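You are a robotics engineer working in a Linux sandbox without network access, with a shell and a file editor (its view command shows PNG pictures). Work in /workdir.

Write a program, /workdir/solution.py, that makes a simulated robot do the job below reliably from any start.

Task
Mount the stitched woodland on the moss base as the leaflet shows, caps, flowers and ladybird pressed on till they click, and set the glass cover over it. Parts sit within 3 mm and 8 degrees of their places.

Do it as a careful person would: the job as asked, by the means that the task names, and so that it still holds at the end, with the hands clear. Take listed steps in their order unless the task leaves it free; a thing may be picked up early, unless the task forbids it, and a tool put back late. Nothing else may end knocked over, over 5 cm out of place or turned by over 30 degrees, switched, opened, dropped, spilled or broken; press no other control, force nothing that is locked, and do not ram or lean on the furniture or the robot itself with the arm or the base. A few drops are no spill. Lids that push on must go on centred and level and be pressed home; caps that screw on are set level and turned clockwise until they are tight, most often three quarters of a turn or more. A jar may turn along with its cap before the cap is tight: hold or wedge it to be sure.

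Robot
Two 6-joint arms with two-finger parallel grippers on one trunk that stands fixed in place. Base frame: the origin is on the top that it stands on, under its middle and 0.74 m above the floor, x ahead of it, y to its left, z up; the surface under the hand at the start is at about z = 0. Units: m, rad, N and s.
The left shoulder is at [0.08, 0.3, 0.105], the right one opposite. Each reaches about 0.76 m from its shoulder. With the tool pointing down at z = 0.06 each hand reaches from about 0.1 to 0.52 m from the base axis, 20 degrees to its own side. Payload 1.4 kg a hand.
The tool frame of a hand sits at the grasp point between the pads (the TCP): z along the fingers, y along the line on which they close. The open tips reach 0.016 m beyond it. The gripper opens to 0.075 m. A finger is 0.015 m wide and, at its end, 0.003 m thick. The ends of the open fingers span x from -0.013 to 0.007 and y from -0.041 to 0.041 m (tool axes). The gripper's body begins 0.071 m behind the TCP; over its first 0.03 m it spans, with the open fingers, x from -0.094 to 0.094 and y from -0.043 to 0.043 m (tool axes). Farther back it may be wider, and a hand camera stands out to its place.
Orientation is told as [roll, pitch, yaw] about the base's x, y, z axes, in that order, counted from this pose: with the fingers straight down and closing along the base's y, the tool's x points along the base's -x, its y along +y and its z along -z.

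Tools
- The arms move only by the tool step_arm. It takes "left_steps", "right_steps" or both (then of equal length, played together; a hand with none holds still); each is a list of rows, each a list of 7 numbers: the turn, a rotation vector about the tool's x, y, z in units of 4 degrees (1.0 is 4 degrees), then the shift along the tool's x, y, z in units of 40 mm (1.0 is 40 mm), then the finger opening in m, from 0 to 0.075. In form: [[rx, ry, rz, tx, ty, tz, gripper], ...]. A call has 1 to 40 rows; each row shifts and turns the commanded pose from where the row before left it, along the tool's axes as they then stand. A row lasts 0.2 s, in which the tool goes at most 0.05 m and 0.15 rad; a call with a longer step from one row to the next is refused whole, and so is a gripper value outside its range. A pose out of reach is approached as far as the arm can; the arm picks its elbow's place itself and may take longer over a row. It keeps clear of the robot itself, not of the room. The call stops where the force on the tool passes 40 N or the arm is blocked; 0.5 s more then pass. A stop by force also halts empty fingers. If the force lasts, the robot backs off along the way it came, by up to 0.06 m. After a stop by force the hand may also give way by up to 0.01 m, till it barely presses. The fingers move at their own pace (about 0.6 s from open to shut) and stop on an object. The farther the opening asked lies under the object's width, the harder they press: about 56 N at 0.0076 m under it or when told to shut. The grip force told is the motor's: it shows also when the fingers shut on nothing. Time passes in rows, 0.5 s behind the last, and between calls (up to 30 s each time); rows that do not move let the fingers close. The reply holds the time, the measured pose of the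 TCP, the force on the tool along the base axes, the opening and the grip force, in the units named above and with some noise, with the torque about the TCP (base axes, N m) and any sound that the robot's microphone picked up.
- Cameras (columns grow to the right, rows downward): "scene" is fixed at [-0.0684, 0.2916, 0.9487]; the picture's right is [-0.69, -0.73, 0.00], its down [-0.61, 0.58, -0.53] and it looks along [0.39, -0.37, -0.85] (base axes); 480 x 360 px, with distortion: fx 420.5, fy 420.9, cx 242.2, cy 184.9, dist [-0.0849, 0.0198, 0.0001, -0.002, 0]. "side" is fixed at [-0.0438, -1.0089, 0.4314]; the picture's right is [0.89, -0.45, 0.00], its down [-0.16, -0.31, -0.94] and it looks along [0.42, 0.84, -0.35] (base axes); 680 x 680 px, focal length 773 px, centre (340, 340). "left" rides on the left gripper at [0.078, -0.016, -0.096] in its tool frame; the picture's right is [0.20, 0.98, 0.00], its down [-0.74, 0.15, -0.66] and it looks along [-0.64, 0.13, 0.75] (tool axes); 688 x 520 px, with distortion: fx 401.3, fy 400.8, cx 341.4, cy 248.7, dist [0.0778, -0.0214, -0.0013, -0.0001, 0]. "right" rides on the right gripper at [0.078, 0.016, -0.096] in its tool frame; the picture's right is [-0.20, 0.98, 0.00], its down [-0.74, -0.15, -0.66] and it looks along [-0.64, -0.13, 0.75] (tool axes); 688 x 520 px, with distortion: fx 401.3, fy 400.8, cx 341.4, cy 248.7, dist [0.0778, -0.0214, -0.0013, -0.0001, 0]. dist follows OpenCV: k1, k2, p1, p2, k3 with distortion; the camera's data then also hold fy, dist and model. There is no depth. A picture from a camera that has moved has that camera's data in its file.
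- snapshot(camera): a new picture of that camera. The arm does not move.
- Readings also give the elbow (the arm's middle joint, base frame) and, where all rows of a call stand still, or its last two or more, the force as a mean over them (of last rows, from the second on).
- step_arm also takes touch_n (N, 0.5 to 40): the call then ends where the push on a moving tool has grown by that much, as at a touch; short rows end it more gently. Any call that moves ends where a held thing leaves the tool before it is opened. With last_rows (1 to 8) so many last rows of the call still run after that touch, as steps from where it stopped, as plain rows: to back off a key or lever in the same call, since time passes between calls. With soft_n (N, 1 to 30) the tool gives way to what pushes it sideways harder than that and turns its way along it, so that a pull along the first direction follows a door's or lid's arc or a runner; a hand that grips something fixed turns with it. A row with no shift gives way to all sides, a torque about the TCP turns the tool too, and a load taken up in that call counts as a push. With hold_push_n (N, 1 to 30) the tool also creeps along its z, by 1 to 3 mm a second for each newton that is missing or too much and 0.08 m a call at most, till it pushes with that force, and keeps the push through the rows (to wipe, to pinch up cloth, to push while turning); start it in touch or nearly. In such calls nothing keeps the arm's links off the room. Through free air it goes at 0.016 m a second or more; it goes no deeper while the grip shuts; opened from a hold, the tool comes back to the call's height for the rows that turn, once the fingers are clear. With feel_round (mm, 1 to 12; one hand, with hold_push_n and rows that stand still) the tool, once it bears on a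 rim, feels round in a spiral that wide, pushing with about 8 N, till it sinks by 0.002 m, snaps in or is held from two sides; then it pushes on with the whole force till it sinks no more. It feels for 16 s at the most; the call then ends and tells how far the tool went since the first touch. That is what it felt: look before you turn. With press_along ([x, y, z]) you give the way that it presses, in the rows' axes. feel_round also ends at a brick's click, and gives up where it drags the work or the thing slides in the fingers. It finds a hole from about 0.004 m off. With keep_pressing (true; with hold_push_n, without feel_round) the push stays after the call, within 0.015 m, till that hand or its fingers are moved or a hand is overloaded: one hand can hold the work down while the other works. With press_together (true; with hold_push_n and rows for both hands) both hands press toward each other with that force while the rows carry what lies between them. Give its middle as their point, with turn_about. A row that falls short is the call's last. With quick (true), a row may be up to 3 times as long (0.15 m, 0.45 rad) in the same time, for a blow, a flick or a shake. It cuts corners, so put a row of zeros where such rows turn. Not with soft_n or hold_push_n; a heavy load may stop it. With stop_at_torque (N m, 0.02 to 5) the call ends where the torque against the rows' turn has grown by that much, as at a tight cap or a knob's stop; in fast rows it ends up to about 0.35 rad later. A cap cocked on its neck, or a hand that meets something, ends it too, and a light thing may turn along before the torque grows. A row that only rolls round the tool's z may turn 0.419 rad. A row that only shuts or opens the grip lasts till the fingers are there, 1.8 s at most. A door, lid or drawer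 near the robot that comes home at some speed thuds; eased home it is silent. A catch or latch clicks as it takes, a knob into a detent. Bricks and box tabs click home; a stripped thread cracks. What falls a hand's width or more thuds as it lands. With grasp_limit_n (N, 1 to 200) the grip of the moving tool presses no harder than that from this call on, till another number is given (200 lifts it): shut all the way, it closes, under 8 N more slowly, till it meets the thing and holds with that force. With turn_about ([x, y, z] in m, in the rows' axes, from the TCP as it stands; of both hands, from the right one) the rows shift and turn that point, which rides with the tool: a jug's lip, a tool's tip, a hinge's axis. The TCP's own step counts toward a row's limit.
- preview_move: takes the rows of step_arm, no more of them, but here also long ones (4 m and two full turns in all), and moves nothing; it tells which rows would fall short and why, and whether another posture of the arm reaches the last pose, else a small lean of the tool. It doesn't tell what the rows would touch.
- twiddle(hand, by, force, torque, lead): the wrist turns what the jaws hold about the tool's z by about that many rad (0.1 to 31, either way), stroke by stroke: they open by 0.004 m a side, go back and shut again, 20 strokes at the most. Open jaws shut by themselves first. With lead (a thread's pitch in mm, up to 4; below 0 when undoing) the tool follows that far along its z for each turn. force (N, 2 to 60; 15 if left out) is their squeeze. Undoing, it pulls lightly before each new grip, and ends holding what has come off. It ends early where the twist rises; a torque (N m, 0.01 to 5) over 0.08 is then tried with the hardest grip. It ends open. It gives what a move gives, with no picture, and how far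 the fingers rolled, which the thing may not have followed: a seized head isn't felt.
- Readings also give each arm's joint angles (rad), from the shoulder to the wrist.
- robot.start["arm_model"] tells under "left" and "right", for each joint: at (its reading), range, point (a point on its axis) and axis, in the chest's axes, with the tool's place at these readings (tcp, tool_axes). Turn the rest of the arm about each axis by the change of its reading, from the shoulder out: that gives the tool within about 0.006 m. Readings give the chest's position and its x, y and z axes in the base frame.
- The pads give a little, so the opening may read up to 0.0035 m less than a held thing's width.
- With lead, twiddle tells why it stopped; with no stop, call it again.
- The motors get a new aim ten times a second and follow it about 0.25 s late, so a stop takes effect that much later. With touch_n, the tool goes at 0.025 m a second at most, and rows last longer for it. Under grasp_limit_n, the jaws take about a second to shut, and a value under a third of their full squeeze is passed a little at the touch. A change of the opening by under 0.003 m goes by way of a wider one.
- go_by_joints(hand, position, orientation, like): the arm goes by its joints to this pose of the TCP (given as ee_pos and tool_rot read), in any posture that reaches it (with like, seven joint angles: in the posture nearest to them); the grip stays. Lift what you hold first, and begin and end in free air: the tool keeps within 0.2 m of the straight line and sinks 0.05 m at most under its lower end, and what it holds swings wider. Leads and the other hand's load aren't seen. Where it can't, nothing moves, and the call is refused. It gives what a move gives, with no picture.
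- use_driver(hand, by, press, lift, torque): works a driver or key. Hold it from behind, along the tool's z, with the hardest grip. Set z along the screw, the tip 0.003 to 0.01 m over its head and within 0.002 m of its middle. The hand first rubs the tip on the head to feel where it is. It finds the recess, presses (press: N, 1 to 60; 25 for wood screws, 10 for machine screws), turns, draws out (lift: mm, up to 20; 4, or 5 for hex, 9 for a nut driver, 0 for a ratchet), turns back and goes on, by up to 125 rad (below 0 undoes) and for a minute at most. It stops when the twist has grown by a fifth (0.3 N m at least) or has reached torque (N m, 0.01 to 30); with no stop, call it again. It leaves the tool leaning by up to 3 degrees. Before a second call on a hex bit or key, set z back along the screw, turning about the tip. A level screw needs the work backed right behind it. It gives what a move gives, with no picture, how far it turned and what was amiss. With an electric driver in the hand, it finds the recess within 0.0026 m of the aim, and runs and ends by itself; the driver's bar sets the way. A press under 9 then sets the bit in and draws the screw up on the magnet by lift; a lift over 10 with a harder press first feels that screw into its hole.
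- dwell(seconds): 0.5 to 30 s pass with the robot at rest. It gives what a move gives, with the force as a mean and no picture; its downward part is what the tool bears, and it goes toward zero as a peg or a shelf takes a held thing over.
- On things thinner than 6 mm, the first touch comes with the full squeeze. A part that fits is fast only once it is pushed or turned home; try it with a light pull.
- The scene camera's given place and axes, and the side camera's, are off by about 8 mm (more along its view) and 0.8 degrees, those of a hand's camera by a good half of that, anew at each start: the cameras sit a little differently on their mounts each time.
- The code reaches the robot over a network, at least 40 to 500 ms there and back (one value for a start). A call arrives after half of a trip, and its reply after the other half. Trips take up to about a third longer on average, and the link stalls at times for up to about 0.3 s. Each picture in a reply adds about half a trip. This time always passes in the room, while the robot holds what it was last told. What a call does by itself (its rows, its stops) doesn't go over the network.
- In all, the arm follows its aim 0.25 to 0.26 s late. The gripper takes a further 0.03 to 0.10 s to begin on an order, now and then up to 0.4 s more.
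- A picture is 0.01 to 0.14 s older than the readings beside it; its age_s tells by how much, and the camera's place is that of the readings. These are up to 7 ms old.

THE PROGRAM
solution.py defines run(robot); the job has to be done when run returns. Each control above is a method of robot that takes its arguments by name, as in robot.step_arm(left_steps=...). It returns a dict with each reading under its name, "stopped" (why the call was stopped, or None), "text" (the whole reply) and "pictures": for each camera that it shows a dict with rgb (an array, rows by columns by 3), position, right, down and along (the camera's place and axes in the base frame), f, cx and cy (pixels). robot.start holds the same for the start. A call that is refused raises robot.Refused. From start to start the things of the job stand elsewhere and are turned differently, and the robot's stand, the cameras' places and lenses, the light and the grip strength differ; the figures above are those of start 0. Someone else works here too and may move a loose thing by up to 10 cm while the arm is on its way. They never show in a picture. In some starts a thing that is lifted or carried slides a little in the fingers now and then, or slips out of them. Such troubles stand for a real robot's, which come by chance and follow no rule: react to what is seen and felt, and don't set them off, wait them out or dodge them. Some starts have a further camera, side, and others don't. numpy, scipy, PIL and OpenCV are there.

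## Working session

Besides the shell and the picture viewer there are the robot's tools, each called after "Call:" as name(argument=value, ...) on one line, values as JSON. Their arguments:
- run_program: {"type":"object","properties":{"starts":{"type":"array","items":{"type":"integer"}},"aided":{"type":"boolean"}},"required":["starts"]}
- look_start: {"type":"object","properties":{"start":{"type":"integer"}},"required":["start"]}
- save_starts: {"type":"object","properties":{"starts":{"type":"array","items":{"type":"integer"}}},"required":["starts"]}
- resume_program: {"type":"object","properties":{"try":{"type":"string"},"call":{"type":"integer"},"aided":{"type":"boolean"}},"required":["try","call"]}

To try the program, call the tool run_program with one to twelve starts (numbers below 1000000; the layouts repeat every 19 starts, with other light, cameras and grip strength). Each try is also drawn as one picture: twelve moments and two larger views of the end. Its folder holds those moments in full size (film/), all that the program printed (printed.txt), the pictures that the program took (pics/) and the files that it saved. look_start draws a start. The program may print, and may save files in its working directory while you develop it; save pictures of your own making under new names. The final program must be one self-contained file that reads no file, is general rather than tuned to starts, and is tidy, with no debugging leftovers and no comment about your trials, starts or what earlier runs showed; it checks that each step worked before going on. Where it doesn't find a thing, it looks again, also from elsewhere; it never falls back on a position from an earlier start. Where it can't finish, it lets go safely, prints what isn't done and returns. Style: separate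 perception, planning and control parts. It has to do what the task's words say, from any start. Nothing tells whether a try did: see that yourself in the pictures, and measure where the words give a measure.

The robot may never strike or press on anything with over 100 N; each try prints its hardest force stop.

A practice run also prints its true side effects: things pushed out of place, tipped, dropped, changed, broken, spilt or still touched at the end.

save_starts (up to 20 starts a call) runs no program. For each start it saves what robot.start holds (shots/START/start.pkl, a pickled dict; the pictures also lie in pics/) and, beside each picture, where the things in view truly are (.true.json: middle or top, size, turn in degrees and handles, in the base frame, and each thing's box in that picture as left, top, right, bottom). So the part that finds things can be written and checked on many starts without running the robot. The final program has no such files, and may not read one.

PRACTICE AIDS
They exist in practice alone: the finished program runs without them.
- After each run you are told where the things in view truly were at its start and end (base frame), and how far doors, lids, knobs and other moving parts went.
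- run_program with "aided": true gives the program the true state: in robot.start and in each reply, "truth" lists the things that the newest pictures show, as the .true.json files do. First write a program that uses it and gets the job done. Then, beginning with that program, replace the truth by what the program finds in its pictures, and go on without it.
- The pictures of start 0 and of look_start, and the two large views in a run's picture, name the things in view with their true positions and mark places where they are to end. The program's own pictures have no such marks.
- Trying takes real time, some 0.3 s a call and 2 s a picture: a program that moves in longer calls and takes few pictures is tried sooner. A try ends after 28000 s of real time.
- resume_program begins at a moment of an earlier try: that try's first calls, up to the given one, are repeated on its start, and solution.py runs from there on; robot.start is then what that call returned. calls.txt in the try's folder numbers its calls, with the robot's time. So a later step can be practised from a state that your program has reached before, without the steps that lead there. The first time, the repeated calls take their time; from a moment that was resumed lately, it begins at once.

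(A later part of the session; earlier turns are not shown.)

```bash
cd /workdir && cat src/70_arm.py src/75_watching.py
```

```text
# =============================================================================================
# Control: moving the arms
# =============================================================================================

ROW_UNITS = np.repeat([4 * DEG, 0.04], 3)
ROW_GRAIN = np.repeat([0.01 * DEG, 0.1 * MM], 3)     # the robot rounds each row to this


def step_between(a, b):
    """The turn and the shift, along its own axes, that take pose a to pose b."""
    step = inverse(a) @ b
    return np.r_[turn_vector(step), step[:3, 3]]


class Arm:
    """Moves one arm and keeps its Hand in the scene up to date.

    The joints are soft and have friction: each trails its aim by a dead band that grows with
    its load, and presses in proportion to how far the aim lies beyond that.
    """

    STIFFNESS = np.array([80, 80, 80, 10, 10, 10])               # N m per rad
    DEAD_BAND = MM * np.array([5.2, 3.8, 4, 7.5, 9.5, 10])
    LOAD_BAND = MM * np.array([0, 1.9, 2.1, 7, 15, 0])           # per N m
    DROOP = MM * np.array([0, 0.3, 0.5, 1, 7, 0])                # per N m
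    GEAR_PLAY = MM * np.array([2.3, 0.8, 0.5, 0.6, 0.8, 1.3])
    JERK = MM * np.array([3, 4, 4, 1.5, 1.5])                    # the least a joint moves surely

    def __init__(self, robot, hand):
        self.robot, self.hand, self.name, self.side = robot, hand, hand.name, hand.side
        self.motors, self.slack = self.read_motors(robot.start), np.zeros(6)
        self.fingers = float(np.clip(robot.start[f"{self.name}_width"], 0, FULL_OPENING))
        self.clicked, self.partner = False, None
        self.lose_aim()
        self.note(robot.start)

    def read_motors(self, reply):
        roll, pitch, yaw = reply[f"{self.name}_tool_rot"]
        return backward(self.side, shift(reply[f"{self.name}_ee_pos"])
                        @ turn_z(yaw) @ turn_y(pitch) @ turn_x(roll) @ TOOL_DOWN)

    def lose_aim(self):
        self.aim, self.aim_known = self.motors, False

    def note(self, reply):
        before, self.motors = self.motors, self.read_motors(reply)
        moved = abs(self.motors - before)
        self.slack = np.clip(self.slack + np.sign(self.trail) * moved * (moved > 2.5 * MM),
                             -self.GEAR_PLAY, self.GEAR_PLAY)
        self.hand.q, self.hand.opening = self.motors - self.slack, reply[f"{self.name}_width"]
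        self.clicked |= any(sound in str(reply.get("heard")) for sound in ("snap", "click"))

    @property
    def trail(self):
        return self.aim - self.motors

    def lengths(self, aims):
        """How far the tool goes from each aim to the next, counting its turn."""
        tools = forward(self.side, aims)
        steps = np.array(list(map(step_between, tools, tools[1:])))
        return np.maximum(norm(steps[:, :3], axis=1) / 3, norm(steps[:, 3:], axis=1))

    def send(self, aims):
        """Plays joint aims, one a row.  Raises Trouble if the robot stops or falls short."""
        aims = np.vstack([self.aim, *aims])
        aims = np.vstack([np.linspace(a, b, 2 + int(length / 0.045))[1:]
                          for a, b, length in zip(aims, aims[1:], self.lengths(aims))])
        for first in range(0, len(aims), 40):
            command, rows = forward(self.side, self.aim), []
            for tool in forward(self.side, aims[first:first + 40]):
                step = np.rint(step_between(command, tool) / ROW_GRAIN) * ROW_GRAIN
                command = command @ shift(step[3:]) @ turn(step[:3])
                rows.append([*(step / ROW_UNITS).tolist(), self.fingers])
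            try:
                reply = self.robot.step_arm(**{f"{self.name}_steps": rows})
            except self.robot.Refused as refusal:
                raise Trouble(str(refusal)) from refusal
            self.aim = backward(self.side, command)
            self.note(reply)
            if reply["stopped"] or f"{self.name} hand out of reach" in reply["text"]:
                self.lose_aim()
                if reply["stopped"]:
                    self.partner.note(reply)
                    self.partner.lose_aim()
                raise Trouble(reply["stopped"] or f"the {self.name} hand fell short of its aim")

    def fix_aim(self):
        """Gives the arm an absolute aim where it stands, as rows only ever change the aim."""
        q, side = np.clip(self.motors, JOINT_LOW + 0.02, JOINT_HIGH - 0.02), self.side
        r = forward(side, q) @ TOOL_DOWN
        angles = [np.arctan2(r[2, 1], r[2, 2]), -np.arcsin(r[2, 0]), np.arctan2(r[1, 0], r[0, 0])]
        position, angles = r[:3, 3].round(3).tolist(), np.round(angles, 3).tolist()
        like = np.array([-side * q[0], q[1], 0, q[2], q[3], side * q[4] + np.pi / 2, -side * q[5]])
        with suppress(self.robot.Refused):
            reply = self.robot.go_by_joints(hand=self.name, position=position, orientation=angles,
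                                            like=like.tolist())
            self.aim = self.read_motors({f"{self.name}_ee_pos": position,
                                         f"{self.name}_tool_rot": angles})
            self.aim_known = not reply["stopped"]
            self.note(reply)

    def strain(self, q, force):
        """How far the aim must lie beyond the joint angles for the pads to push with the force."""
        return force @ self.hand.kinematics.jacobian(q, PADS) / self.STIFFNESS

    def lead(self, q, way):
        """How far the aim must lead the joints at q for each to go its way, from -1 to 1."""
        burden = self.strain(q, -Z * self.hand.load.shape.weight) if self.hand.load else 0
        torques = gravity_torques(q)
        band = self.DEAD_BAND + self.LOAD_BAND * abs(torques + burden * self.STIFFNESS)
        return way * band - self.DROOP * torques - burden

    def ramp(self, start, end, pace):
        """Joint aims from start to end, eased, no row being longer than the pace (m)."""
        count = 2 + int(12 * self.lengths(np.linspace(start, end, 13)).max() / pace)
        speeds = np.r_[1, [2] * (count - 2), 1, 0.3]
        return list(start + (end - start) * (np.cumsum(speeds) / speeds.sum())[:, None])

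    def follow(self, corners):
        """Goes by way of the joint angles, and comes to rest at the last."""
        aims = [self.aim] + [b + self.lead(b, np.clip((b - a) / 0.01, -0.9, 0.9))
                             for a, b in zip([self.motors, *corners], corners)]
        pace = 0.04 if self.hand.load is None else 0.028
        self.send([aim for a, b in zip(aims, aims[1:]) for aim in self.ramp(a, b, pace)]
                  + 2 * aims[-1:])

    def glide(self, *tools, pace=6 * MM, force=0 * Z):
        """Moves the tool straight to each pose; at the last it may push with the force (N)."""
        poses = [self.hand.tool]
        for tool in tools:
            start = poses[-1]
            swing, way = np.split(step_between(start, tool), 2)
            count = 2 + int(max(norm(way), norm(swing) / 6) / pace)
            poses += [start @ shift(way * share) @ turn(swing * share)
                      for share in np.linspace(0, 1, count + 1)[1:]]
        path = self.hand.kinematics.motors(np.array(poses))
        if np.isnan(path).any() or joint_room(path[-1]) < 0.02:
            raise Trouble(f"out of the {self.name} hand's reach")
        ways = np.clip(np.diff(path, axis=0) * count / (2 * MM), -1, 1)
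        aims = [self.motors + self.lead(self.motors, 0.8 * ways[0])]
        aims += [q + self.lead(q, way) + self.GEAR_PLAY * way for q, way in zip(path[1:], ways)]
        rising = np.linspace(0, 1, 2 + int(norm(force) / 5))[1:, None]
        self.send([*aims, *(aims[-1] + self.strain(path[-1], force) * rising)])

    def trim(self, move, rows):
        """Moves some joints a little, while the others stay stuck by their friction."""
        way = np.sign(move)
        taut = way * np.clip(way * self.trail, *(way * self.lead(self.motors, way * [[0.9], [1.6]])))
        start = self.motors + np.where(way, taut, (self.trail + self.lead(self.motors, 0)) / 2)
        self.send([*np.linspace(start, start + move, rows), start + move])

    def settle(self, tool, point, tolerance, weights=np.eye(3)):
        """Trims the arm until a point that rides with the tool is where the pose puts it.

        The miss is weighted by the matrix.  Each try uses the few joints that promise the most.
        """
        for _ in range(6):
            miss = weights @ apply(tool - self.hand.tool, point)
            if norm(miss) < tolerance:
                return
            slopes, choices = weights @ self.hand.kinematics.jacobian(self.hand.q, point), []
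            for used in itertools.product((0, 1), repeat=5):
                some = slopes[:, :5] * used
                move = np.linalg.solve(some.T @ some + 0.03 ** 2 * np.eye(5), some.T @ miss)
                left = np.r_[miss - some @ move, 0.03 * move, norm(some, axis=0) * self.JERK]
                choices.append((norm(left), np.r_[move, 0]))
            self.trim(min(choices[1:], key=lambda choice: choice[0])[1], 3)
            tolerance *= 1.1

    def dip_slope(self, point):
        """How a point that rides with the tool moves when the shoulder alone turns."""
        return self.hand.kinematics.jacobian(self.hand.q, point)[:, 1]

    def dip(self, point, depth):
        """Lowers the point by the shoulder alone, which is the arm's most exact movement."""
        self.trim(np.eye(6)[1] * depth / -self.dip_slope(point)[2], 2 + int(abs(depth) / (2.5 * MM)))

    def press(self, force, rounds):
        """Presses down with the force (N), while the wrist wiggles round so that nothing jams."""
        strain = self.strain(self.hand.q, -Z * force)
        way = np.clip(strain / (4 * MM), -1, 1) * [0, 1, 1, 0, 0, 0]
        goal = self.motors + strain + self.lead(self.motors, way)
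        share = np.linspace(0, 1, 6 * rounds + 2)[1:, None]
        aims = self.aim + (goal - self.aim) * np.minimum(1.3 * share, 1)
        circle = np.sin(2 * np.pi * rounds * share + [np.pi / 2, 0]) * [0.045, 0.037]
        aims[:, 3:5] += circle * np.minimum(2 * np.sin(np.pi * share), 1)
        self.send(aims)

    def relax(self):
        """Takes the tension out of the arm, so that it stays put when it lets go."""
        self.send(np.linspace(self.aim, self.motors, 4)[1:])

    def set_fingers(self, opening):
        opening = float(np.clip(opening, 0, FULL_OPENING))
        if opening != self.fingers:
            self.fingers = opening
            self.send([self.aim])

    def look(self):
        picture = self.robot.snapshot(camera=self.name)["pictures"][self.name]
        view = View(self.name, picture, self.hand.opening, self.hand.balance)
        self.motors = view.q
        self.hand.q = view.q = view.q - self.slack
        view.pose = self.hand.tool @ self.hand.kinematics.mount
        return view


class Arms:
    """Both arms, which make way for each other."""

    def __init__(self, robot, scene, rng):
        self.scene, self.rng = scene, rng
        self.of = {hand: Arm(robot, hand) for hand in scene.hands.values()}
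        for arm in self:
            arm.partner = self.of[scene.other(arm.hand)]

    def __iter__(self):
        return iter(self.of.values())

    def travel(self, arm, goal):
        """Goes to the joint angles by a free way."""
        if not joint_room(goal) > 0:
            raise Trouble(f"out of the {arm.name} hand's reach")
        space = Space(self.scene, arm.hand)
        if not arm.aim_known and space.clearance(arm.hand.q[None])[0] > 5 * MM:
            arm.fix_aim()
        arm.follow(plan_path(space, goal, self.rng))

    def park(self, arm, swivel=0.8):
        self.travel(arm, np.array([swivel * arm.side, -0.3, 1.35, 1.3, 0, 0]))

    def go(self, arm, goal):
        """Travels, first sending the other arm aside if it is in the way."""
        other, balls = arm.partner, arm.hand.balls(goal)
        for gap, swivel in ((0.1, 0.8), (0.05, 1.5)):
            if not ball_gaps(balls, other.hand.balls(other.hand.q)).min() < gap:
                with suppress(NoWay):
                    return self.travel(arm, goal)
            self.park(other, swivel)
        return self.travel(arm, goal)

    def aim_camera(self, arm, targets, liking, distances, ignore=(), berth=0.03):
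        """Brings the camera to where it sees the target points; False if it cannot.

        It stays the berth away from the other arm.
        """
        space = Space(self.scene, arm.hand, berth=berth)
        for q in itertools.islice(plan_looks(space, targets, liking, self.rng, distances, ignore), 3):
            with suppress(NoWay):
                self.travel(arm, q)
                return True
        return False


# =============================================================================================
# Control: looking for things with the hands' cameras
# =============================================================================================

# Postures of the left arm, high over everything, in which its camera covers the table.
SURVEY = np.array([(swivel, *rest) for swivels, rest in (
    ((0.75, 1.5), (-0.12, 1.44, 1.45, 0, 0)),
    ((1.35, 0.6, -0.15, -0.9), (0.03, 1.28, 1.45, -0.7, -1.65)),
    ((0, -0.75), (-0.12, 1.44, 1.45, 0, 0)),
    ((-1.3, -0.55, 0.2, 0.95), (-0.08, 1.45, 1.42, 0.85, 1.7))) for swivel in swivels])


def liking_for(elevation, others):
    """Rates lines of sight: short, near the elevation, and across the other ones."""
    def liking(lines):
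        alike = abs(unit(lines) @ unit(np.reshape(others, (-1, 3))).T) ** 3
        return (-4 * norm(lines, axis=1) - 1.5 * abs(np.arcsin(unit(lines)[:, 2]) - elevation)
                - alike.max(1, initial=0) - 0.2 * alike.sum(1))
    return liking


class Watcher:
    """Keeps the scene true to what the cameras see."""

    def __init__(self, scene, arms):
        self.scene, self.arms = scene, arms
        self.moss = None

    def survey(self):
        """Calibrates the arms and finds everything."""
        scene, views, tips = self.scene, [], []
        scene.set_clutter(unknown_clutter())
        for arm in self.arms:
            arm.follow([arm.aim - [0, 0.5, 0.05, 0, 0, 0]])
            tips.append(arm.look())
            self.arms.park(arm)
            tips.append(arm.look())
        for arm in self.arms:
            arm.set_fingers(0)
            own = list(self.sweep(arm))
            arm.hand.balance = colour_balance([view.rgb for view in own])
            for view in own:
                view.balance = arm.hand.balance
            views += own
        self.calibrate(views, tips)
        scene.holder = find_holder(views)
        scene.set_clutter(map_clutter(views))
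        self.seek(scene.parts, views)
        scene.set_clutter(map_clutter(views))

    def sweep(self, arm):
        for q in SURVEY * [arm.side, 1, 1, 1, arm.side, arm.side]:
            self.arms.go(arm, q)
            yield arm.look()

    def calibrate(self, views, tips):
        """Looks at the empty base from many sides and fits the errors of both arms."""
        near = guess_place(views, BASE, BASE_HEIGHT, BASE_RADIUS)
        if near is None:
            raise Trouble("the moss base is not in sight")
        calibration = Calibration()
        for view in views:
            calibration.add(view, near)
        for arm in self.arms:
            arm.set_fingers(FULL_OPENING)
            lines = []
            while len(lines) < (6 if calibration.sightings(arm.name) >= 5 else 12) and \
                    self.arms.aim_camera(arm, near[None], liking_for(0.9, lines), (0.2, 0.6)):
                views.append(arm.look())
                tips.append(views[-1])
                calibration.add(views[-1], near)
                lines.append(views[-1].eye - near)
            arm.set_fingers(0)
            self.arms.park(arm)
        if not all(map(calibration.sightings, SIDES)):
            raise Trouble("the sockets of the moss base are not in sight")
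        calibration.finish(tips)
        self.scene.base, self.moss = calibration.base, learn_moss(calibration)
        for arm in self.arms:
            arm.hand.kinematics = calibration.arms[arm.name]
        for view in views:
            view.shed()

    def look_at(self, point, views, distances=(0.2, 0.6)):
        """A new view of the point, from another side than the views; None if there is none."""
        lines = [view.eye - point for view in views if view.material_at(view.project(point)) != ROBOT]
        for arm in sorted(self.arms, key=lambda arm: norm(point - swivel_point(arm.side))):
            if arm.hand.load is None and self.arms.aim_camera(arm, point[None] + 0.02 * Z,
                                                              liking_for(1.0, lines), distances):
                return arm.look()
        return None

    def seek(self, parts, views, near=None, patience=14):
        """Looks about until the parts are found and seen from sides that differ enough."""
        scene, tried = self.scene, []
        scene.sought = parts
        while True:
            for part in parts:
                part.pose = None
            hints = find_parts(scene, parts, views, 0.52 - 0.015 * len(tried)) if views else []
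            parts = [part for part in parts
                     if part.pose is None or not is_well_seen(part, views)]
            if not parts or len(tried) >= patience:
                break
            hints += [part.middle for part in parts if part.pose is not None]
            for _ in range(1 if hints else 2):
                tried.append(next_place(scene, views, hints, tried, near))
                view = self.look_at(tried[-1], views)
                views += [view.shed()] if view else []
        scene.sought = []

    def seek_again(self, part):
        """Looks for a lost part, beginning where it last was."""
        self.seek([part], [], None if part.pose is None else part.middle * [1, 1, 0])
        part.mounted = self.scene.is_seated(part)

    def confirm(self, part, view):
        """Refits a resting part in a new view."""
        shape = self.scene.exposed(part.shape, part.pose)
        seen = fit_pose(shape, [view], part.pose, NEARLY_KNOWN)
        if agreement(shape, [view], seen) < 0.35:
            raise Lost(f"the {part.name} is not where it was", part)
        part.pose = seen

    def check_on(self, part):
        """Goes to see whether a resting part is still there."""
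        view = self.look_at(part.pose[:3, 3], [], (0.25, 0.6))
        if view:
            self.confirm(part, view)

    def check_seated(self, part, view):
        """Makes sure that a part that has been let go sits in its place."""
        shape, view.doubt = part.shape.without_peg, 0.3
        doubt = HANGING if shape.kind == "cover" else IN_SEAT
        seat = part.shape.nearest_alike(self.scene.seat(part), part.pose)
        part.pose = fit_pose(shape, [view], seat, doubt, seat, (4, 2, 1.5))
        part.mounted = agreement(shape, [view], part.pose) > 0.25 and self.scene.is_seated(part)
        if not part.mounted:
            raise Lost(f"the {part.name} does not sit in its place", part)
        part.pose = fit_pose(shape, [view], seat, doubt * [1, 1, 0.05, 1, 1, 1], seat, (3, 1.5))

    def seek_base(self):
        """Finds the base anew, after it has been moved."""
        scene, views, near = self.scene, [], self.scene.base[:3, 3]
        for _ in range(6):
            view = self.look_at(near, views, (0.3, 0.6))
            if view:
                views.append(view)
                place = guess_place(views, BASE, BASE_HEIGHT, BASE_RADIUS)
                near = near if place is None else place
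                pose = locate_base(view, shift(near) @ turn_z(heading(scene.base)), self.moss)
                if pose is not None:
                    return scene.move_base(pose)
        raise BaseMoved("the moss base is not in sight")

    def watch_base(self, arm):
        """A view of the base, whose pose it brings up to date."""
        view = arm.look()
        pose = locate_base(view, self.scene.base, self.moss)
        if pose is None:
            raise BaseMoved("the moss base is not where it was")
        self.scene.move_base(pose)
        return view

    def measure_load(self, hand, views):
        """Refits how the load lies in the hand."""
        for view in views:
            view.doubt = 8.0 if len(views) > 1 and view.hand != hand.name else 0.1
        pose, score = fit_held(hand, views)
        if score < 0.2:
            raise Slipped(f"the {hand.load.name} has slipped in the {hand.name} hand")
        hand.load.pose, hand.hold = pose, inverse(hand.tool) @ pose
        return score

    def measure_cover(self, hand, view):
        """Refits, in a view from the other hand, how the cover hangs in this one."""
        cover = hand.load
        pose = fit_pose(cover.shape, [view], hand.tool @ hand.hold, HANGING,
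                        reaches=(16, 12, 8, 4, 2, 2))
        if agreement(cover.shape, [view], pose) < 0.2:
            raise Slipped("the cover does not hang as it should")
        cover.pose, hand.hold = pose, inverse(hand.tool) @ pose
```

```bash
cd /workdir && cat src/80_skills.py src/90_job.py
```

```text
# =============================================================================================
# Control: handling the parts
# =============================================================================================

HOVER = 4 * MM                       # how far over its seat's mouth a part is lined up
LIGHT_PUSH, FIRM_PUSH = 13, 25       # N

# Where a part is offered to its seat in successive tries: towards the camera, and across.
OFFERS = MM * np.array([[0, 0], [0, 0], [0, 0], [-1.8, 0], [1.8, 0], [0, 1.8], [0, -1.8]])


class Handler:
    """Picks parts up, passes them on and puts them down."""

    def __init__(self, scene, arms, watcher, rng):
        self.scene, self.arms, self.watcher, self.rng = scene, arms, watcher, rng

    def move_in(self, arm, part, grip, tool):
        """Moves the open fingers round a resting part; returns the tool pose at which to shut.

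        Beside a low part the tips feel for the ground, which tells the part's height best.
        """
        hand, tips = arm.hand, finger_corners(arm.fingers)
        ground = apply(part.pose, part.shape.corners)[:, 2].min()
        over = apply(tool, tips)[:, 2].min() - ground
        way = [tool @ grip.retreat @ shift(4 * MM * Z), tool]
        if over > 8 * MM or self.scene.is_engaged(part):
            arm.glide(*way)
            return tool
        arm.glide(*way, shift(-Z * (over + 7 * MM)) @ tool)
        higher = apply(hand.tool, tips)[:, 2].min() + 0.5 * MM - ground
        if higher > 7 * MM:
            arm.glide(tool @ grip.retreat)
            raise Lost(f"the {arm.name} hand came down on something by the {part.name}", part)
        return shift(Z * higher) @ tool

    def close_on(self, arm, part, grip, tool, shortfall=0.0):
        """Shuts the fingers at the tool pose and checks what they hold."""
        hand = arm.hand
        arm.settle(tool, PADS, 1.4 * MM)
        x, _, z = apply(inverse(hand.tool) @ tool, PADS) - PADS
        arm.set_fingers(0)
        if not -4.2 * MM < hand.opening - grip.width < 5 * MM:
            arm.set_fingers(max(grip.width, hand.opening) + 0.012)
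            arm.glide(tool @ grip.retreat)
            raise Lost(f"the {arm.name} hand did not get hold of the {part.name}", part)
        hand.load, hand.grip = part, grip
        hand.hold = shift([x, 0, z + shortfall]) @ inverse(grip.pose)

    def let_go(self, arm, opening):
        """Opens the fingers and draws them back from the part."""
        hand, part = arm.hand, arm.hand.load
        arm.relax()
        arm.set_fingers(opening)
        part.pose, hand.load = hand.tool @ hand.hold, None
        arm.glide(hand.tool @ hand.grip.retreat, pace=8 * MM)

    def pick(self, arm, part, grip, reach):
        """Takes hold of the part and lifts it, unless it is already partly in its seat."""
        hand, cover = arm.hand, self.scene.part("cover")
        before = part.pose
        if not cover.mounted and cover.pose is not None \
                and norm(reach.tool[:2, 3] - cover.pose[:2, 3]) < COVER_RADIUS + 0.15:
            self.watcher.check_on(cover)
        arm.set_fingers(reach.opening)
        self.arms.go(arm, hand.kinematics.motors(reach.tool @ grip.retreat))
        if part is not cover:
            self.watcher.confirm(part, arm.look())
        tool = self.move_in(arm, part, grip, part.pose @ inverse(before) @ reach.tool)
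        self.close_on(arm, part, grip, tool, reach.shortfall)
        if not self.scene.is_engaged(part):
            arm.glide(shift(lift_of(part.shape)) @ hand.tool, pace=8 * MM)
            part.pose = hand.tool @ hand.hold
            if part is not cover:
                self.watcher.measure_load(hand, [arm.look()])

    def reach_for(self, hand, pose):
        """How the hand can leave its load, as it holds it, at the pose."""
        grip = replace(hand.grip, pose=inverse(hand.hold))
        reach = plan_reaches(self.scene, hand, hand.load, pose, [grip])[0]
        if reach.tool is None:
            raise NoWay(f"no room for the {hand.name} hand to put the {hand.load.name} down")
        return reach

    def carry_over(self, arm, reach):
        hand = arm.hand
        self.arms.go(arm, hand.kinematics.motors(shift(lift_of(hand.load.shape)) @ reach.tool))

    def lower(self, arm, reach):
        """Leaves the load on the table, and looks how it has come to lie."""
        hand, part = arm.hand, arm.hand.load
        self.carry_over(arm, reach)
        arm.glide(shift(6 * MM * Z) @ reach.tool, shift(-4 * MM * Z) @ reach.tool)
        self.let_go(arm, reach.opening)
        part.pose = shift(-Z * apply(part.pose, part.shape.corners)[:, 2].min()) @ part.pose
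        if part.shape.kind == "cover":
            self.watcher.check_on(part)
        else:
            self.watcher.confirm(part, arm.look())

    def set_down(self, arm, spot):
        self.lower(arm, self.reach_for(arm.hand, spot))

    def put_away(self, arm):
        """Sets the load down wherever, and in whichever way, that can be done."""
        hand, part = arm.hand, arm.hand.load
        for rest in part.shape.rests:
            for spot in free_spots(self.scene, part, rest, [hand], self.rng)[:15]:
                with suppress(NoWay):
                    return self.set_down(arm, spot)
        self.lower(arm, plan_release(self.scene, hand, self.rng))
        raise Lost(f"the {part.name} had to be left to topple", part)

    def hand_over(self, giver, grips):
        taker, part = giver.partner, giver.hand.load
        for grip in grips:
            meeting = plan_meeting(self.scene, giver.hand, giver.hand.hold @ grip.pose, self.rng)
            if meeting is not None:
                break
        else:
            raise Trouble(f"the hands cannot meet at the {part.name}")
        self.arms.go(giver, meeting)
        taker.set_fingers(grip.width + 0.016)
        planned = giver.hand.tool @ giver.hand.hold @ grip.pose
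        self.arms.travel(taker, taker.hand.kinematics.motors(planned @ grip.retreat))
        view = taker.look()
        self.watcher.measure_load(giver.hand, [giver.look(), view])
        if norm(turn_vector(inverse(planned) @ part.pose @ grip.pose)) > 10 * DEG:
            raise Trouble(f"the {part.name} has swung round in the {giver.name} hand")
        view.doubt = 0.1
        tool = fit_pose(part.shape, [view], part.pose, OFFERED) @ grip.pose
        taker.glide(tool @ grip.retreat @ shift(4 * MM * Z), tool)
        self.close_on(taker, part, grip, tool)
        self.let_go(giver, giver.hand.opening + 9 * MM)
        self.watcher.measure_load(taker.hand, [taker.look(), giver.look()])


class Fitter:
    """Puts the part that a hand holds in its seat."""

    def __init__(self, scene, arms, watcher, handler):
        self.scene, self.arms, self.watcher, self.handler = scene, arms, watcher, handler

    def tool_for(self, hand, height):
        """The tool pose that puts the load upright at the height over its seat."""
        goal = hand.load.shape.nearest_alike(self.scene.seat(hand.load), hand.tool @ hand.hold)
        return goal @ shift(Z * height) @ inverse(hand.hold)

    def offset(self, hand):
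        """Where the load's foot is in the frame of its seat."""
        return (inverse(self.scene.seat(hand.load)) @ hand.tool @ hand.hold)[:3, 3]

    def line_up(self, arm, offer):
        """Brings the load's foot to where a dip takes it into the mouth of its seat."""
        hand = arm.hand
        for _ in range(4):
            self.watcher.measure_load(hand, [self.watcher.watch_base(arm)])
            foot, across = hand.hold[:3, 3], hand.tool[:3, 1]
            slope = arm.dip_slope(foot) / arm.dip_slope(foot)[2]
            tool = (shift(HOVER * slope + offer @ [np.cross(Z, across), across])
                    @ self.tool_for(hand, entry_of(hand.load.shape)))
            if norm(apply(tool - hand.tool, foot)) < 5 * MM \
                    and norm(turn_vector(inverse(tool) @ hand.tool)) < 3 * DEG:
                break
            arm.glide(tool)
        arm.settle(tool, foot, 0.45 * MM, np.eye(3) - 0.9 * np.outer(slope, Z))

    def learn_from_touch(self, hand):
        """Corrects the hold, along the line of sight, by where the load has met the seat's rim."""
        sight = hand.hold[:3, 3] - hand.kinematics.mount[:3, 3]
        too_high = np.clip(self.offset(hand)[2] - entry_of(hand.load.shape), -6 * MM, 6 * MM)
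        hand.hold = shift(-sight * too_high / (hand.tool[2, :3] @ sight)) @ hand.hold

    def try_seat(self, arm, offer):
        """Offers the load to its seat once and presses it home if it enters; True if it did."""
        hand, shape = arm.hand, arm.hand.load.shape
        self.line_up(arm, offer)
        foot, entry, arm.clicked = hand.hold[:3, 3], entry_of(shape), False
        arm.dip(foot, self.offset(hand)[2] - entry + 9 * MM)
        arm.press(LIGHT_PUSH, 2)
        self.watcher.watch_base(arm)
        if not shape.has_peg or self.offset(hand)[2] < entry / 2:
            arm.press(FIRM_PUSH, 1)
            if shape.has_peg or arm.clicked:
                return True
            self.watcher.watch_base(arm)
        self.learn_from_touch(hand)
        arm.relax()
        arm.dip(foot, -HOVER - 2 * MM)
        return False

    def mount(self, arm):
        hand, part = arm.hand, arm.hand.load
        reach = self.handler.reach_for(hand, self.scene.seat(part))
        if self.scene.is_engaged(part):
            arm.press(FIRM_PUSH, 3)
        else:
            self.handler.carry_over(arm, reach)
            if not any(self.try_seat(arm, offer) for offer in OFFERS):
                arm.glide(self.tool_for(hand, lift_of(part.shape)[2]))
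                raise Slipped(f"the {part.name} did not go home")
        self.handler.let_go(arm, reach.opening)
        part.pose = part.shape.nearest_alike(self.scene.seat(part), part.pose)
        part.mounted = True
        self.watcher.check_seated(part, self.watcher.watch_base(arm))

    def post(self, observer):
        """Sends an arm to where it sees the base and the space over it."""
        lines, middle = [], self.scene.base[:3, 3]
        observer.set_fingers(0)
        for elevation in (0.75, 0.9, 0.6, 0.9):
            if self.arms.aim_camera(observer, middle + [0 * Z, 0.08 * Z], liking_for(elevation, lines),
                                    (0.3, 0.7), self.scene.parts, 0.06):
                lines.append(observer.hand.tool[:3, 3] - middle)
                with suppress(BaseMoved):
                    return self.watcher.watch_base(observer)
        raise BaseMoved("the moss base does not show under the cover")

    def centre_cover(self, arm, tolerance):
        """Brings the cover level and over its seat, at the height where it hangs."""
        hand = arm.hand
        for _ in range(4):
            self.watcher.measure_cover(hand, arm.partner.look())
            level = self.tool_for(hand, self.offset(hand)[2])
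            crooked = norm(turn_vector(inverse(level) @ hand.tool)) > 2 * DEG
            if norm(self.offset(hand)[:2]) < tolerance and not crooked:
                return
            if crooked or norm(self.offset(hand)[:2]) > 5 * MM:
                arm.glide(level)
            arm.settle(level, hand.hold[:3, 3], 0.7 * MM, np.diag([1, 1, 0.1]))

    def set_cover(self, arm):
        """Lowers the cover in stages, watched by the other hand's camera."""
        hand, cover = arm.hand, arm.hand.load
        reach = self.handler.reach_for(hand, self.scene.seat(cover))
        self.handler.carry_over(arm, reach)
        self.post(arm.partner)
        for height in (0.075, 0.028, 0.009):
            self.centre_cover(arm, 1.5 * MM + 0.02 * height)
            arm.glide(self.tool_for(hand, height))
        for tries_left in (3, 2, 1, 0):
            self.centre_cover(arm, 1.2 * MM)
            arm.glide(self.tool_for(hand, 0), pace=3 * MM, force=-Z * (cover.shape.weight + 2))
            self.watcher.measure_cover(hand, arm.partner.look())
            if norm(self.offset(hand)) < 2.2 * MM or not tries_left:
                break
            arm.glide(shift(0.01 * Z) @ hand.tool)
        self.handler.let_go(arm, reach.opening)
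        self.watcher.check_seated(cover, arm.partner.look())


# =============================================================================================
# The job
# =============================================================================================

LEAFLET_STEPS = (("acorn", "snail"), ("stalk",), ("fern", "stem"), ("cap", "flower"),
                 ("ladybird",), ("cover",))
TRIES_AT_A_TIME, MOST_FAILURES = 3, 12


class Job:
    def __init__(self, robot):
        self.scene, self.rng = Scene(), np.random.default_rng(0)
        self.arms = Arms(robot, self.scene, self.rng)
        self.watcher = Watcher(self.scene, self.arms)
        self.handler = Handler(self.scene, self.arms, self.watcher, self.rng)
        self.fitter = Fitter(self.scene, self.arms, self.watcher, self.handler)
        self.troubles = []           # those from which it has still to recover, the latest last

    def follow(self, part, route):
        """Does the next stage of the route."""
        arm = self.arms.of[route.hand]
        if route.pick:
            self.handler.pick(arm, part, route.grip, route.pick)
        elif route.takers:
            self.handler.hand_over(arm, route.takers)
        elif route.spot is not None:
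            self.handler.set_down(arm, route.spot)
        elif part.shape.kind == "cover":
            self.fitter.set_cover(arm)
        else:
            self.fitter.mount(arm)

    def clear_way(self, part):
        """Puts aside a loose part that keeps the hands from this one."""
        loose = sorted((other for other in self.scene.resting()
                        if other is not part and not other.mounted),
                       key=lambda other: ball_gaps(placed(other.pose, other.shape.balls),
                                                   np.r_[part.middle, 0][None]).min())[:4]
        for blockers in [[other] for other in loose] + [loose[:2], loose]:
            if RoutePlanner(self.scene, part, self.rng, blockers).plan().hand:
                for blocker in blockers:
                    route = RoutePlanner(self.scene, blocker, self.rng).plan_aside(part.middle)
                    if route.hand:
                        self.follow(blocker, route)
                        return self.follow(blocker, replace(route, pick=None))
        raise Trouble(f"no hand can bring the {part.name} to its place")

    def advance(self, part):
        """Brings the part one stage nearer to its seat."""
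        if part.pose is None:
            raise Lost(f"the {part.name} has not been found", part)
        route = RoutePlanner(self.scene, part, self.rng).plan()
        if route.hand:
            self.follow(part, route)
        elif part in self.scene.resting():
            self.clear_way(part)
        else:
            raise Slipped(f"the {part.name} cannot be mounted as it is held")

    def recover(self, trouble):
        """Finds out how things stand after the trouble, and frees a hand that holds badly."""
        for arm in self.arms:
            hand, part = arm.hand, arm.hand.load
            if part:
                part.pose = hand.tool @ hand.hold
                arm.send([arm.aim] * 4)
                if hand.opening < 1.5 * MM:
                    hand.load = None
                    raise Lost(f"the {part.name} has dropped out of the {arm.name} hand", part)
                if part is arm.partner.hand.load:
                    self.handler.let_go(arm, hand.opening + 9 * MM)
                elif isinstance(trouble, Slipped):
                    self.handler.put_away(arm)
        if isinstance(trouble, BaseMoved):
            self.withdraw()
            self.watcher.seek_base()
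        if isinstance(trouble, Lost) and trouble.part not in self.scene.loads():
            self.watcher.seek_again(trouble.part)

    def withdraw(self):
        for arm in self.arms:
            with suppress(Trouble):
                self.arms.park(arm)

    def work_on(self, part):
        """Tries a few times to mount the part, and ends with empty hands if it can."""
        limit = min(part.failures + TRIES_AT_A_TIME, MOST_FAILURES)
        for _ in range(40):
            holders = [arm for arm in self.arms if arm.hand.load]
            try:
                if self.troubles:
                    self.recover(self.troubles[-1])
                    self.troubles.pop()
                elif holders and (part.failures >= limit or holders[0].hand.load is not part):
                    self.handler.put_away(holders[0])
                elif part.mounted or part.failures >= limit:
                    return
                else:
                    self.advance(part)
            except Trouble as trouble:
                print(f"Setback: {trouble}.")
                part.failures += 1
                self.troubles = self.troubles + [trouble] if len(self.troubles) < 4 else []

    def is_due(self, part):
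        """Whether the part is still to be mounted and all that must go before it is."""
        if part.shape.kind == "cover":
            return all(other.mounted != (other is part) for other in self.scene.parts)
        return not part.mounted and self.scene.has_seat(part)

    def assemble(self):
        """Goes through the leaflet's steps, coming back to parts that gave trouble."""
        parts = []
        for kinds in LEAFLET_STEPS:
            parts += [part for part in self.scene.parts if part.shape.kind in kinds]
            for part in filter(self.is_due, parts * 3):
                self.work_on(part)

    def finish(self):
        """Puts down whatever is still held, and takes the hands away."""
        for arm in self.arms:
            if arm.hand.load:
                with suppress(Trouble):
                    self.handler.put_away(arm)
        self.withdraw()


def run(robot):
    job = Job(robot)
    try:
        job.watcher.survey()
        job.assemble()
    except Trouble as trouble:
        print(f"Giving up: {trouble}.")
    job.finish()
    missing = [part.name for part in job.scene.parts if not part.mounted]
    print(f"Not done: {', '.join(missing)}." if missing else "The woodland is mounted and covered.")
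```

```bash
cd /workdir && cat src/50_parts.py
```

```text
# =============================================================================================
# Perception: the poses of the parts
# =============================================================================================

# How well a pose is known beforehand: shifts (mm) and turns (degrees) about x, y and z.
STANDING = np.array([30, 30, 3, 0.7, 0.7, 60])
LYING = np.array([30, 30, 3, 8, 8, 60])
NEARLY_KNOWN = np.array([2.5, 2.5, 1.0, 0.4, 0.4, 3])
OFFERED = np.array([3, 3, 3, 0.5, 0.5, 0.5])
IN_HAND = np.array([2.5, 1, 0.1, 1, 2.5, 1])         # along the tool's axes
HANGING = np.array([8, 8, 4, 2, 2, 0.1])
IN_SEAT = np.array([0.3, 0.3, 3, 1.5, 1.5, 1.5])
RING_HEIGHT, RING_THICKNESS = 1.5 * MM, 5.5 * MM


def ring_outline(view, pose):
    """The two edges of the cover's brass ring, in the form of outline()."""
    spokes = turn_z(np.arange(60) * np.pi / 30)[:, :3, 0]
    ring = spokes * COVER_RADIUS + Z * RING_HEIGHT
    across = unit(np.cross(np.cross(Z, spokes), ring - apply(inverse(pose), view.eye)))
    points = np.vstack([ring + side * across * RING_THICKNESS / 2 for side in (1, -1)])
    pixels = view.project(apply(pose, points))
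    return (points, pixels, unit(pixels - np.roll(pixels, len(ring), 0)),
            np.full(len(points), MATERIAL["brass"]))


def outline(view, shape, pose):
    """Points on the visible edges of a shape's pieces, their pixels, normals and materials."""
    if shape.kind == "cover":
        return ring_outline(view, pose)
    eye_height = apply(inverse(pose), view.eye)[2]
    pieces = []
    for material, corners in shape.pieces:
        pixels = view.project(apply(pose, corners))
        if not view.contains(pixels, -400).all():
            continue
        hull = cv2.convexHull(pixels.astype(np.float32), returnPoints=False)[:, 0]
        sides = pixels[np.roll(hull, -1)] - pixels[hull]
        normals = unit(sides[:, ::-1] * [1, -1])
        run = np.r_[0, np.cumsum(norm(sides, axis=1))]
        places = np.interp(np.arange(1, run[-1], 2 + run[-1] / 80), run, np.arange(len(run)))
        side, along = places.astype(int), places[:, None] % 1
        points = corners[hull[side]] * (1 - along) + corners[np.roll(hull, -1)[side]] * along
        depth = max(corners[:, 2].min() - eye_height, eye_height - corners[:, 2].max())
        pieces.append((material, depth, points, normals[side],
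                       normals, np.sum(normals * pixels[hull], 1)))
    edges = [(np.zeros((0, 3)), np.zeros((0, 2)), np.zeros((0, 2)), np.zeros(0, int))]
    for material, depth, points, normals, own, _ in pieces:
        pixels = view.project(apply(pose, points))
        shown = np.ones(len(points), bool)
        for other, other_depth, _, _, walls, offsets in pieces:
            if walls is not own and (other == material or other_depth < depth):
                shown &= ((pixels + normals) @ walls.T - offsets).max(1) > 0.5
                shown &= (pixels @ walls.T - offsets).max(1) > (0 if other == material else 1.5)
        edges.append((points[shown], pixels[shown], normals[shown], np.full(shown.sum(), material)))
    return [np.concatenate(column) for column in zip(*edges)]


def find_edges(view, shape, pose, reach):
    """How far out the picture has its edge at each point of the outline; NaN for no edge.

    Points at which something else may hide the shape are left out.
    """
    points, pixels, normals, materials = outline(view, shape, pose)
    steps = np.linspace(-reach, reach, 17)
    share = view.share(materials[:, None], pixels[:, None] + normals[:, None] * steps[:, None])
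    inner, outer = share[:, :-1], share[:, 1:]
    places = steps[:-1] + (inner - 0.5) / np.maximum(inner - outer, 1e-3) * reach / 8
    places = np.where((inner >= 0.5) & (outer < 0.5), places, np.inf)
    misses = np.take_along_axis(places, abs(places).argmin(1)[:, None], 1)[:, 0]
    found = np.isfinite(misses)
    beyond = view.material_at(pixels + normals * np.where(found, misses + 2.5, -1)[:, None])
    free = (beyond < ROBOT) | np.isin(beyond, materials)
    return points[free], normals[free], np.where(found, misses, np.nan)[free]


def fit_pose(shape, views, guess, doubt, frame=None, reaches=(8, 4, 2, 2)):
    """The pose near the guess at which the shape's outline lies on the edges in the views.

    doubt is the spread of the guess along and about the axes of the frame, and reaches are how
    far (mm) edges are sought in each round.  Each view may be a little off as a whole, and its
    edges a little wide.
    """
    frame = shift(apply(guess, shape.middle)) if frame is None else frame
    pose, axes, pivot = guess, frame[:3, :3], apply(inverse(guess), frame[:3, 3])
    for reach in reaches:
        middle = apply(pose, pivot)
        so_far = np.r_[(middle - frame[:3, 3]) @ axes / MM,
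                       turn_vector(pose @ inverse(guess)) @ axes / DEG, np.zeros(3 * len(views))]
        stiffness = np.r_[doubt, np.ravel([(view.doubt, view.doubt, 0.25) for view in views])] ** -2.0
        slopes, misses, scales = [], [], []
        for k, view in enumerate(views):
            pixels = max(reach * MM * view.focal[0] / norm(middle - view.eye), 3)
            points, normals, miss = find_edges(view, shape, pose, pixels)
            found = ~np.isnan(miss)
            points, normals = apply(pose, points[found]), normals[found]
            moved = view.project(points[:, None] + np.eye(4, 3) * MM)
            gradient = np.einsum("nij,nj->ni", moved[:, :3] - moved[:, 3:], normals)
            slope = np.zeros((len(points), len(stiffness)))
            slope[:, :3] = gradient @ axes
            slope[:, 3:6] = np.cross(points - middle, gradient) @ axes * DEG / MM
            slope[:, 6 + 3 * k:9 + 3 * k] = np.c_[normals, np.ones(len(points))]
            slopes.append(slope)
            misses.append(miss[found])
            scales.append(np.full(len(points), pixels / 7))
        slope, miss, scale = map(np.concatenate, (slopes, misses, scales))
        move = np.zeros(len(stiffness))
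        for leniency in (3, 1.5, 1, 1):
            weighted = slope.T / (1 + ((miss - slope @ move) / (leniency * scale)) ** 2)
            move = np.linalg.solve(weighted @ slope + np.diag(stiffness),
                                   weighted @ miss - stiffness * so_far)
        pose = shift(axes @ move[:3] * MM) @ about(middle, turn(axes @ move[3:6] * DEG)) @ pose
    return pose


def agreement(shape, views, pose):
    """The share of the shape's outline that lies on edges in the views, from 0 to 1."""
    misses = []
    for view in views:
        reach = max(shape.roughness * view.focal[0] / norm(pose[:3, 3] - view.eye), 4)
        misses += list(find_edges(view, shape, pose, reach)[2] / reach)
    return np.nansum(1 - np.square(misses)) / (len(misses) + 5)


def fit_held(hand, views):
    """The pose of a hand's load, which may have slid or swung round, and its agreement.

    The outline of a squat part hardly shows how it is turned, so that is taken on trust.
    """
    shape, tool, fits = hand.load.shape, hand.tool, []
    squat = shape.height < 0.04
    swings = DEG * np.array([0] if squat else [0, -12, 12, -25, 25, -45, 45, -70, 70])
    for slide, swing in itertools.product((0, 8 * MM), swings):
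        guess = shift(-Z * slide) @ tool @ about(PADS, turn_y(swing)) @ hand.hold
        doubt = IN_HAND * np.repeat([1, 0.15 if squat else 1], 3) + bool(slide or swing)
        pose = fit_pose(shape, views, guess, doubt, tool @ shift(PADS), (6, 3, 1.5, 1.5))
        score = agreement(shape, views, pose)
        fits.append((pose, score - 0.12 * bool(slide or swing) - 0.05 * abs(swing)))
        if fits[-1][1] > 0.5:
            break
    return max(fits, key=lambda fit: fit[1])


def clearest_views(views, shape, pose, count):
    """The views that show a place best, from directions that differ."""
    probes = apply(pose, shape.balls[:, :3])
    if shape.kind == "cover":
        probes = apply(pose, shape.corners[:24])
    lines = np.array([view.eye for view in views]) - probes.mean(0)
    worth = np.array([np.mean(view.material_at(view.project(probes)) != ROBOT) ** 2
                      for view in views]) / norm(lines, axis=1)
    chosen = []
    while len(chosen) < count and worth.max() > 0.05:
        best = worth.argmax()
        chosen.append(views[best])
        worth *= np.minimum(0.4 + angle_between(lines, lines[best]), 1)
        worth[best] = 0
    return chosen


def guess_poses(scene, shape, rest, views):
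    """Rough poses of a shape, resting in the given way, that put it on patches of its materials."""
    material = [m for m, _ in shape.pieces if MATERIALS[m] not in ("wood", "brass")][-1]
    corners = np.vstack([corners for m, corners in shape.pieces if m == material])
    upright = abs(rest[2, 2]) > 0.99
    turned = turn_z(np.arange(1 if upright and shape.is_round else 24) * np.pi / 12) @ rest
    centres, guesses = apply(turned, corners.mean(0)), []
    for level in (0, HOLDER_HEIGHT, BASE_HEIGHT):
        for sunk in {0, PEG_LENGTH * (upright and level > 0 and shape.has_peg)}:
            spots = np.vstack([view.on_level(view.blobs[material], level - sunk + centres[0, 2])
                               for view in views])
            spots = spots[np.unique(np.rint(spots / (4 * MM)), axis=0, return_index=True)[1]]
            grounded = abs(scene.ground_distance(spots * [1, 1, 0] + Z * level)) < 0.012
            spots = spots[grounded & is_within_reach(spots)]
            guesses.append((shift(spots[:, None] - centres) @ turned).reshape(-1, 4, 4))
    guesses = np.concatenate(guesses)
    probes = [(m, c.mean(0) + 0.33 * np.ptp(c, axis=0) * way)
              for m, c in shape.pieces for way in (X, -X, Z, -Z)]
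    materials, points = (np.array(column) for column in zip(*probes))
    points = apply(guesses, points)
    own = np.isin(np.arange(len(MATERIALS)), materials)
    hits, looks = np.zeros(len(guesses)), np.full(len(guesses), len(probes) / 2)
    for view in views:
        near = view.contains(view.project(points[:, 0]), -60)
        seen = view.material_at(view.project(points[near]))
        hits[near] += own[seen].sum(1) + (seen == materials).sum(1)
        looks[near] += (own[seen] | (seen < ROBOT)).sum(1)
    score, best = hits / looks, []
    while len(best) < 5 and len(score) and score.max() > 0.6:
        k = score.argmax()
        best.append(guesses[k])
        apart = norm(points - points[k], axis=-1)[:, 2::4].max(1)
        score *= np.interp(apart, [7 * MM, 10 * MM, 0.02 + 0.3 * shape.height], [0, 0.7, 1])
    if shape.kind == "snail":
        best += [pose @ shift(-5 * MM * X) @ turn_z(np.pi) for pose in best[:2]]
    return best


def guess_cover(views):
    """The place on the table at which most brass lies on a circle of the cover's size."""
    pitch = 4 * MM
    votes = np.zeros((300, 600), np.float32)
    corner = np.array([-0.2, -1.2, 0])
    for view in views:
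        pixels = 2 * np.argwhere(view.labels == MATERIAL["brass"])[:, ::-1] + 0.5
        cells = np.rint((view.on_level(pixels, RING_HEIGHT) - corner) / pitch)[:, :2]
        cells = cells[np.all((cells >= 0) & (cells < votes.shape), 1)].astype(int)
        votes[cells[:, 0], cells[:, 1]] += 1
    ring = np.exp(-((norm(square_grid(0.11, pitch), axis=-1) - COVER_RADIUS) / pitch) ** 2)
    score = cv2.filter2D(np.sqrt(votes), -1, ring, borderType=cv2.BORDER_CONSTANT)
    return shift(corner + pitch * np.r_[np.unravel_index(score.argmax(), score.shape), 0])


def candidate_poses(scene, shape, views):
    """Poses in which the views may show the shape at rest, each with a score of up to 1."""
    if shape.kind == "cover":
        guesses = [guess_cover(views)]
    else:
        guesses = [guess for rest in shape.rests for guess in guess_poses(scene, shape, rest, views)]
    for guess in guesses:
        some = clearest_views(views, shape, guess, 6)
        if some:
            shown = scene.exposed(shape, guess)
            pose = fit_pose(shown, some, guess, STANDING if guess[2, 2] > 0.9 else LYING)
            afloat = scene.ground_distance(apply(pose, shown.corners)).min()
            unstable = (afloat / 0.025) ** 2 + (angle_between(pose[2, :3], guess[2, :3]) / 1.2) ** 2
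            unlikely = (unstable + 0.1 * (pose[2, 2] < 0.98 and not shape.has_peg)
                        + 0.25 / len(some) ** 2 - 0.2 * (shape.kind == "cover"))
            yield agreement(shown, some, pose) - unlikely, pose


def find_parts(scene, parts, views, least_score):
    """Gives those of the parts a pose that the views show resting somewhere.

    Returns the places where the others may be.
    """
    candidates = [(score, pose, part) for part in parts
                  for score, pose in candidate_poses(scene, part.shape, views)]
    hints = {}
    for score, pose, part in sorted(candidates, key=lambda candidate: -candidate[0]):
        if part.pose is None and score > 0.2 and not scene.is_taken(part.shape, pose):
            if score > least_score:
                part.pose = pose
            else:
                hints.setdefault(part, apply(pose, part.shape.middle))
    return list(hints.values())


def is_well_seen(part, views):
    """Whether the views that agree on the part are near enough and far enough apart to fix it."""
    lines = [view.eye - part.middle for view in clearest_views(views, part.shape, part.pose, 6)
             if agreement(part.shape, [view], part.pose) > 0.3]
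    knowledge = sum(((np.eye(3) - np.outer(unit(line), unit(line))) / (line @ line) for line in lines),
                    np.zeros((3, 3)))
    return np.linalg.eigvalsh(knowledge)[0] > 2
```

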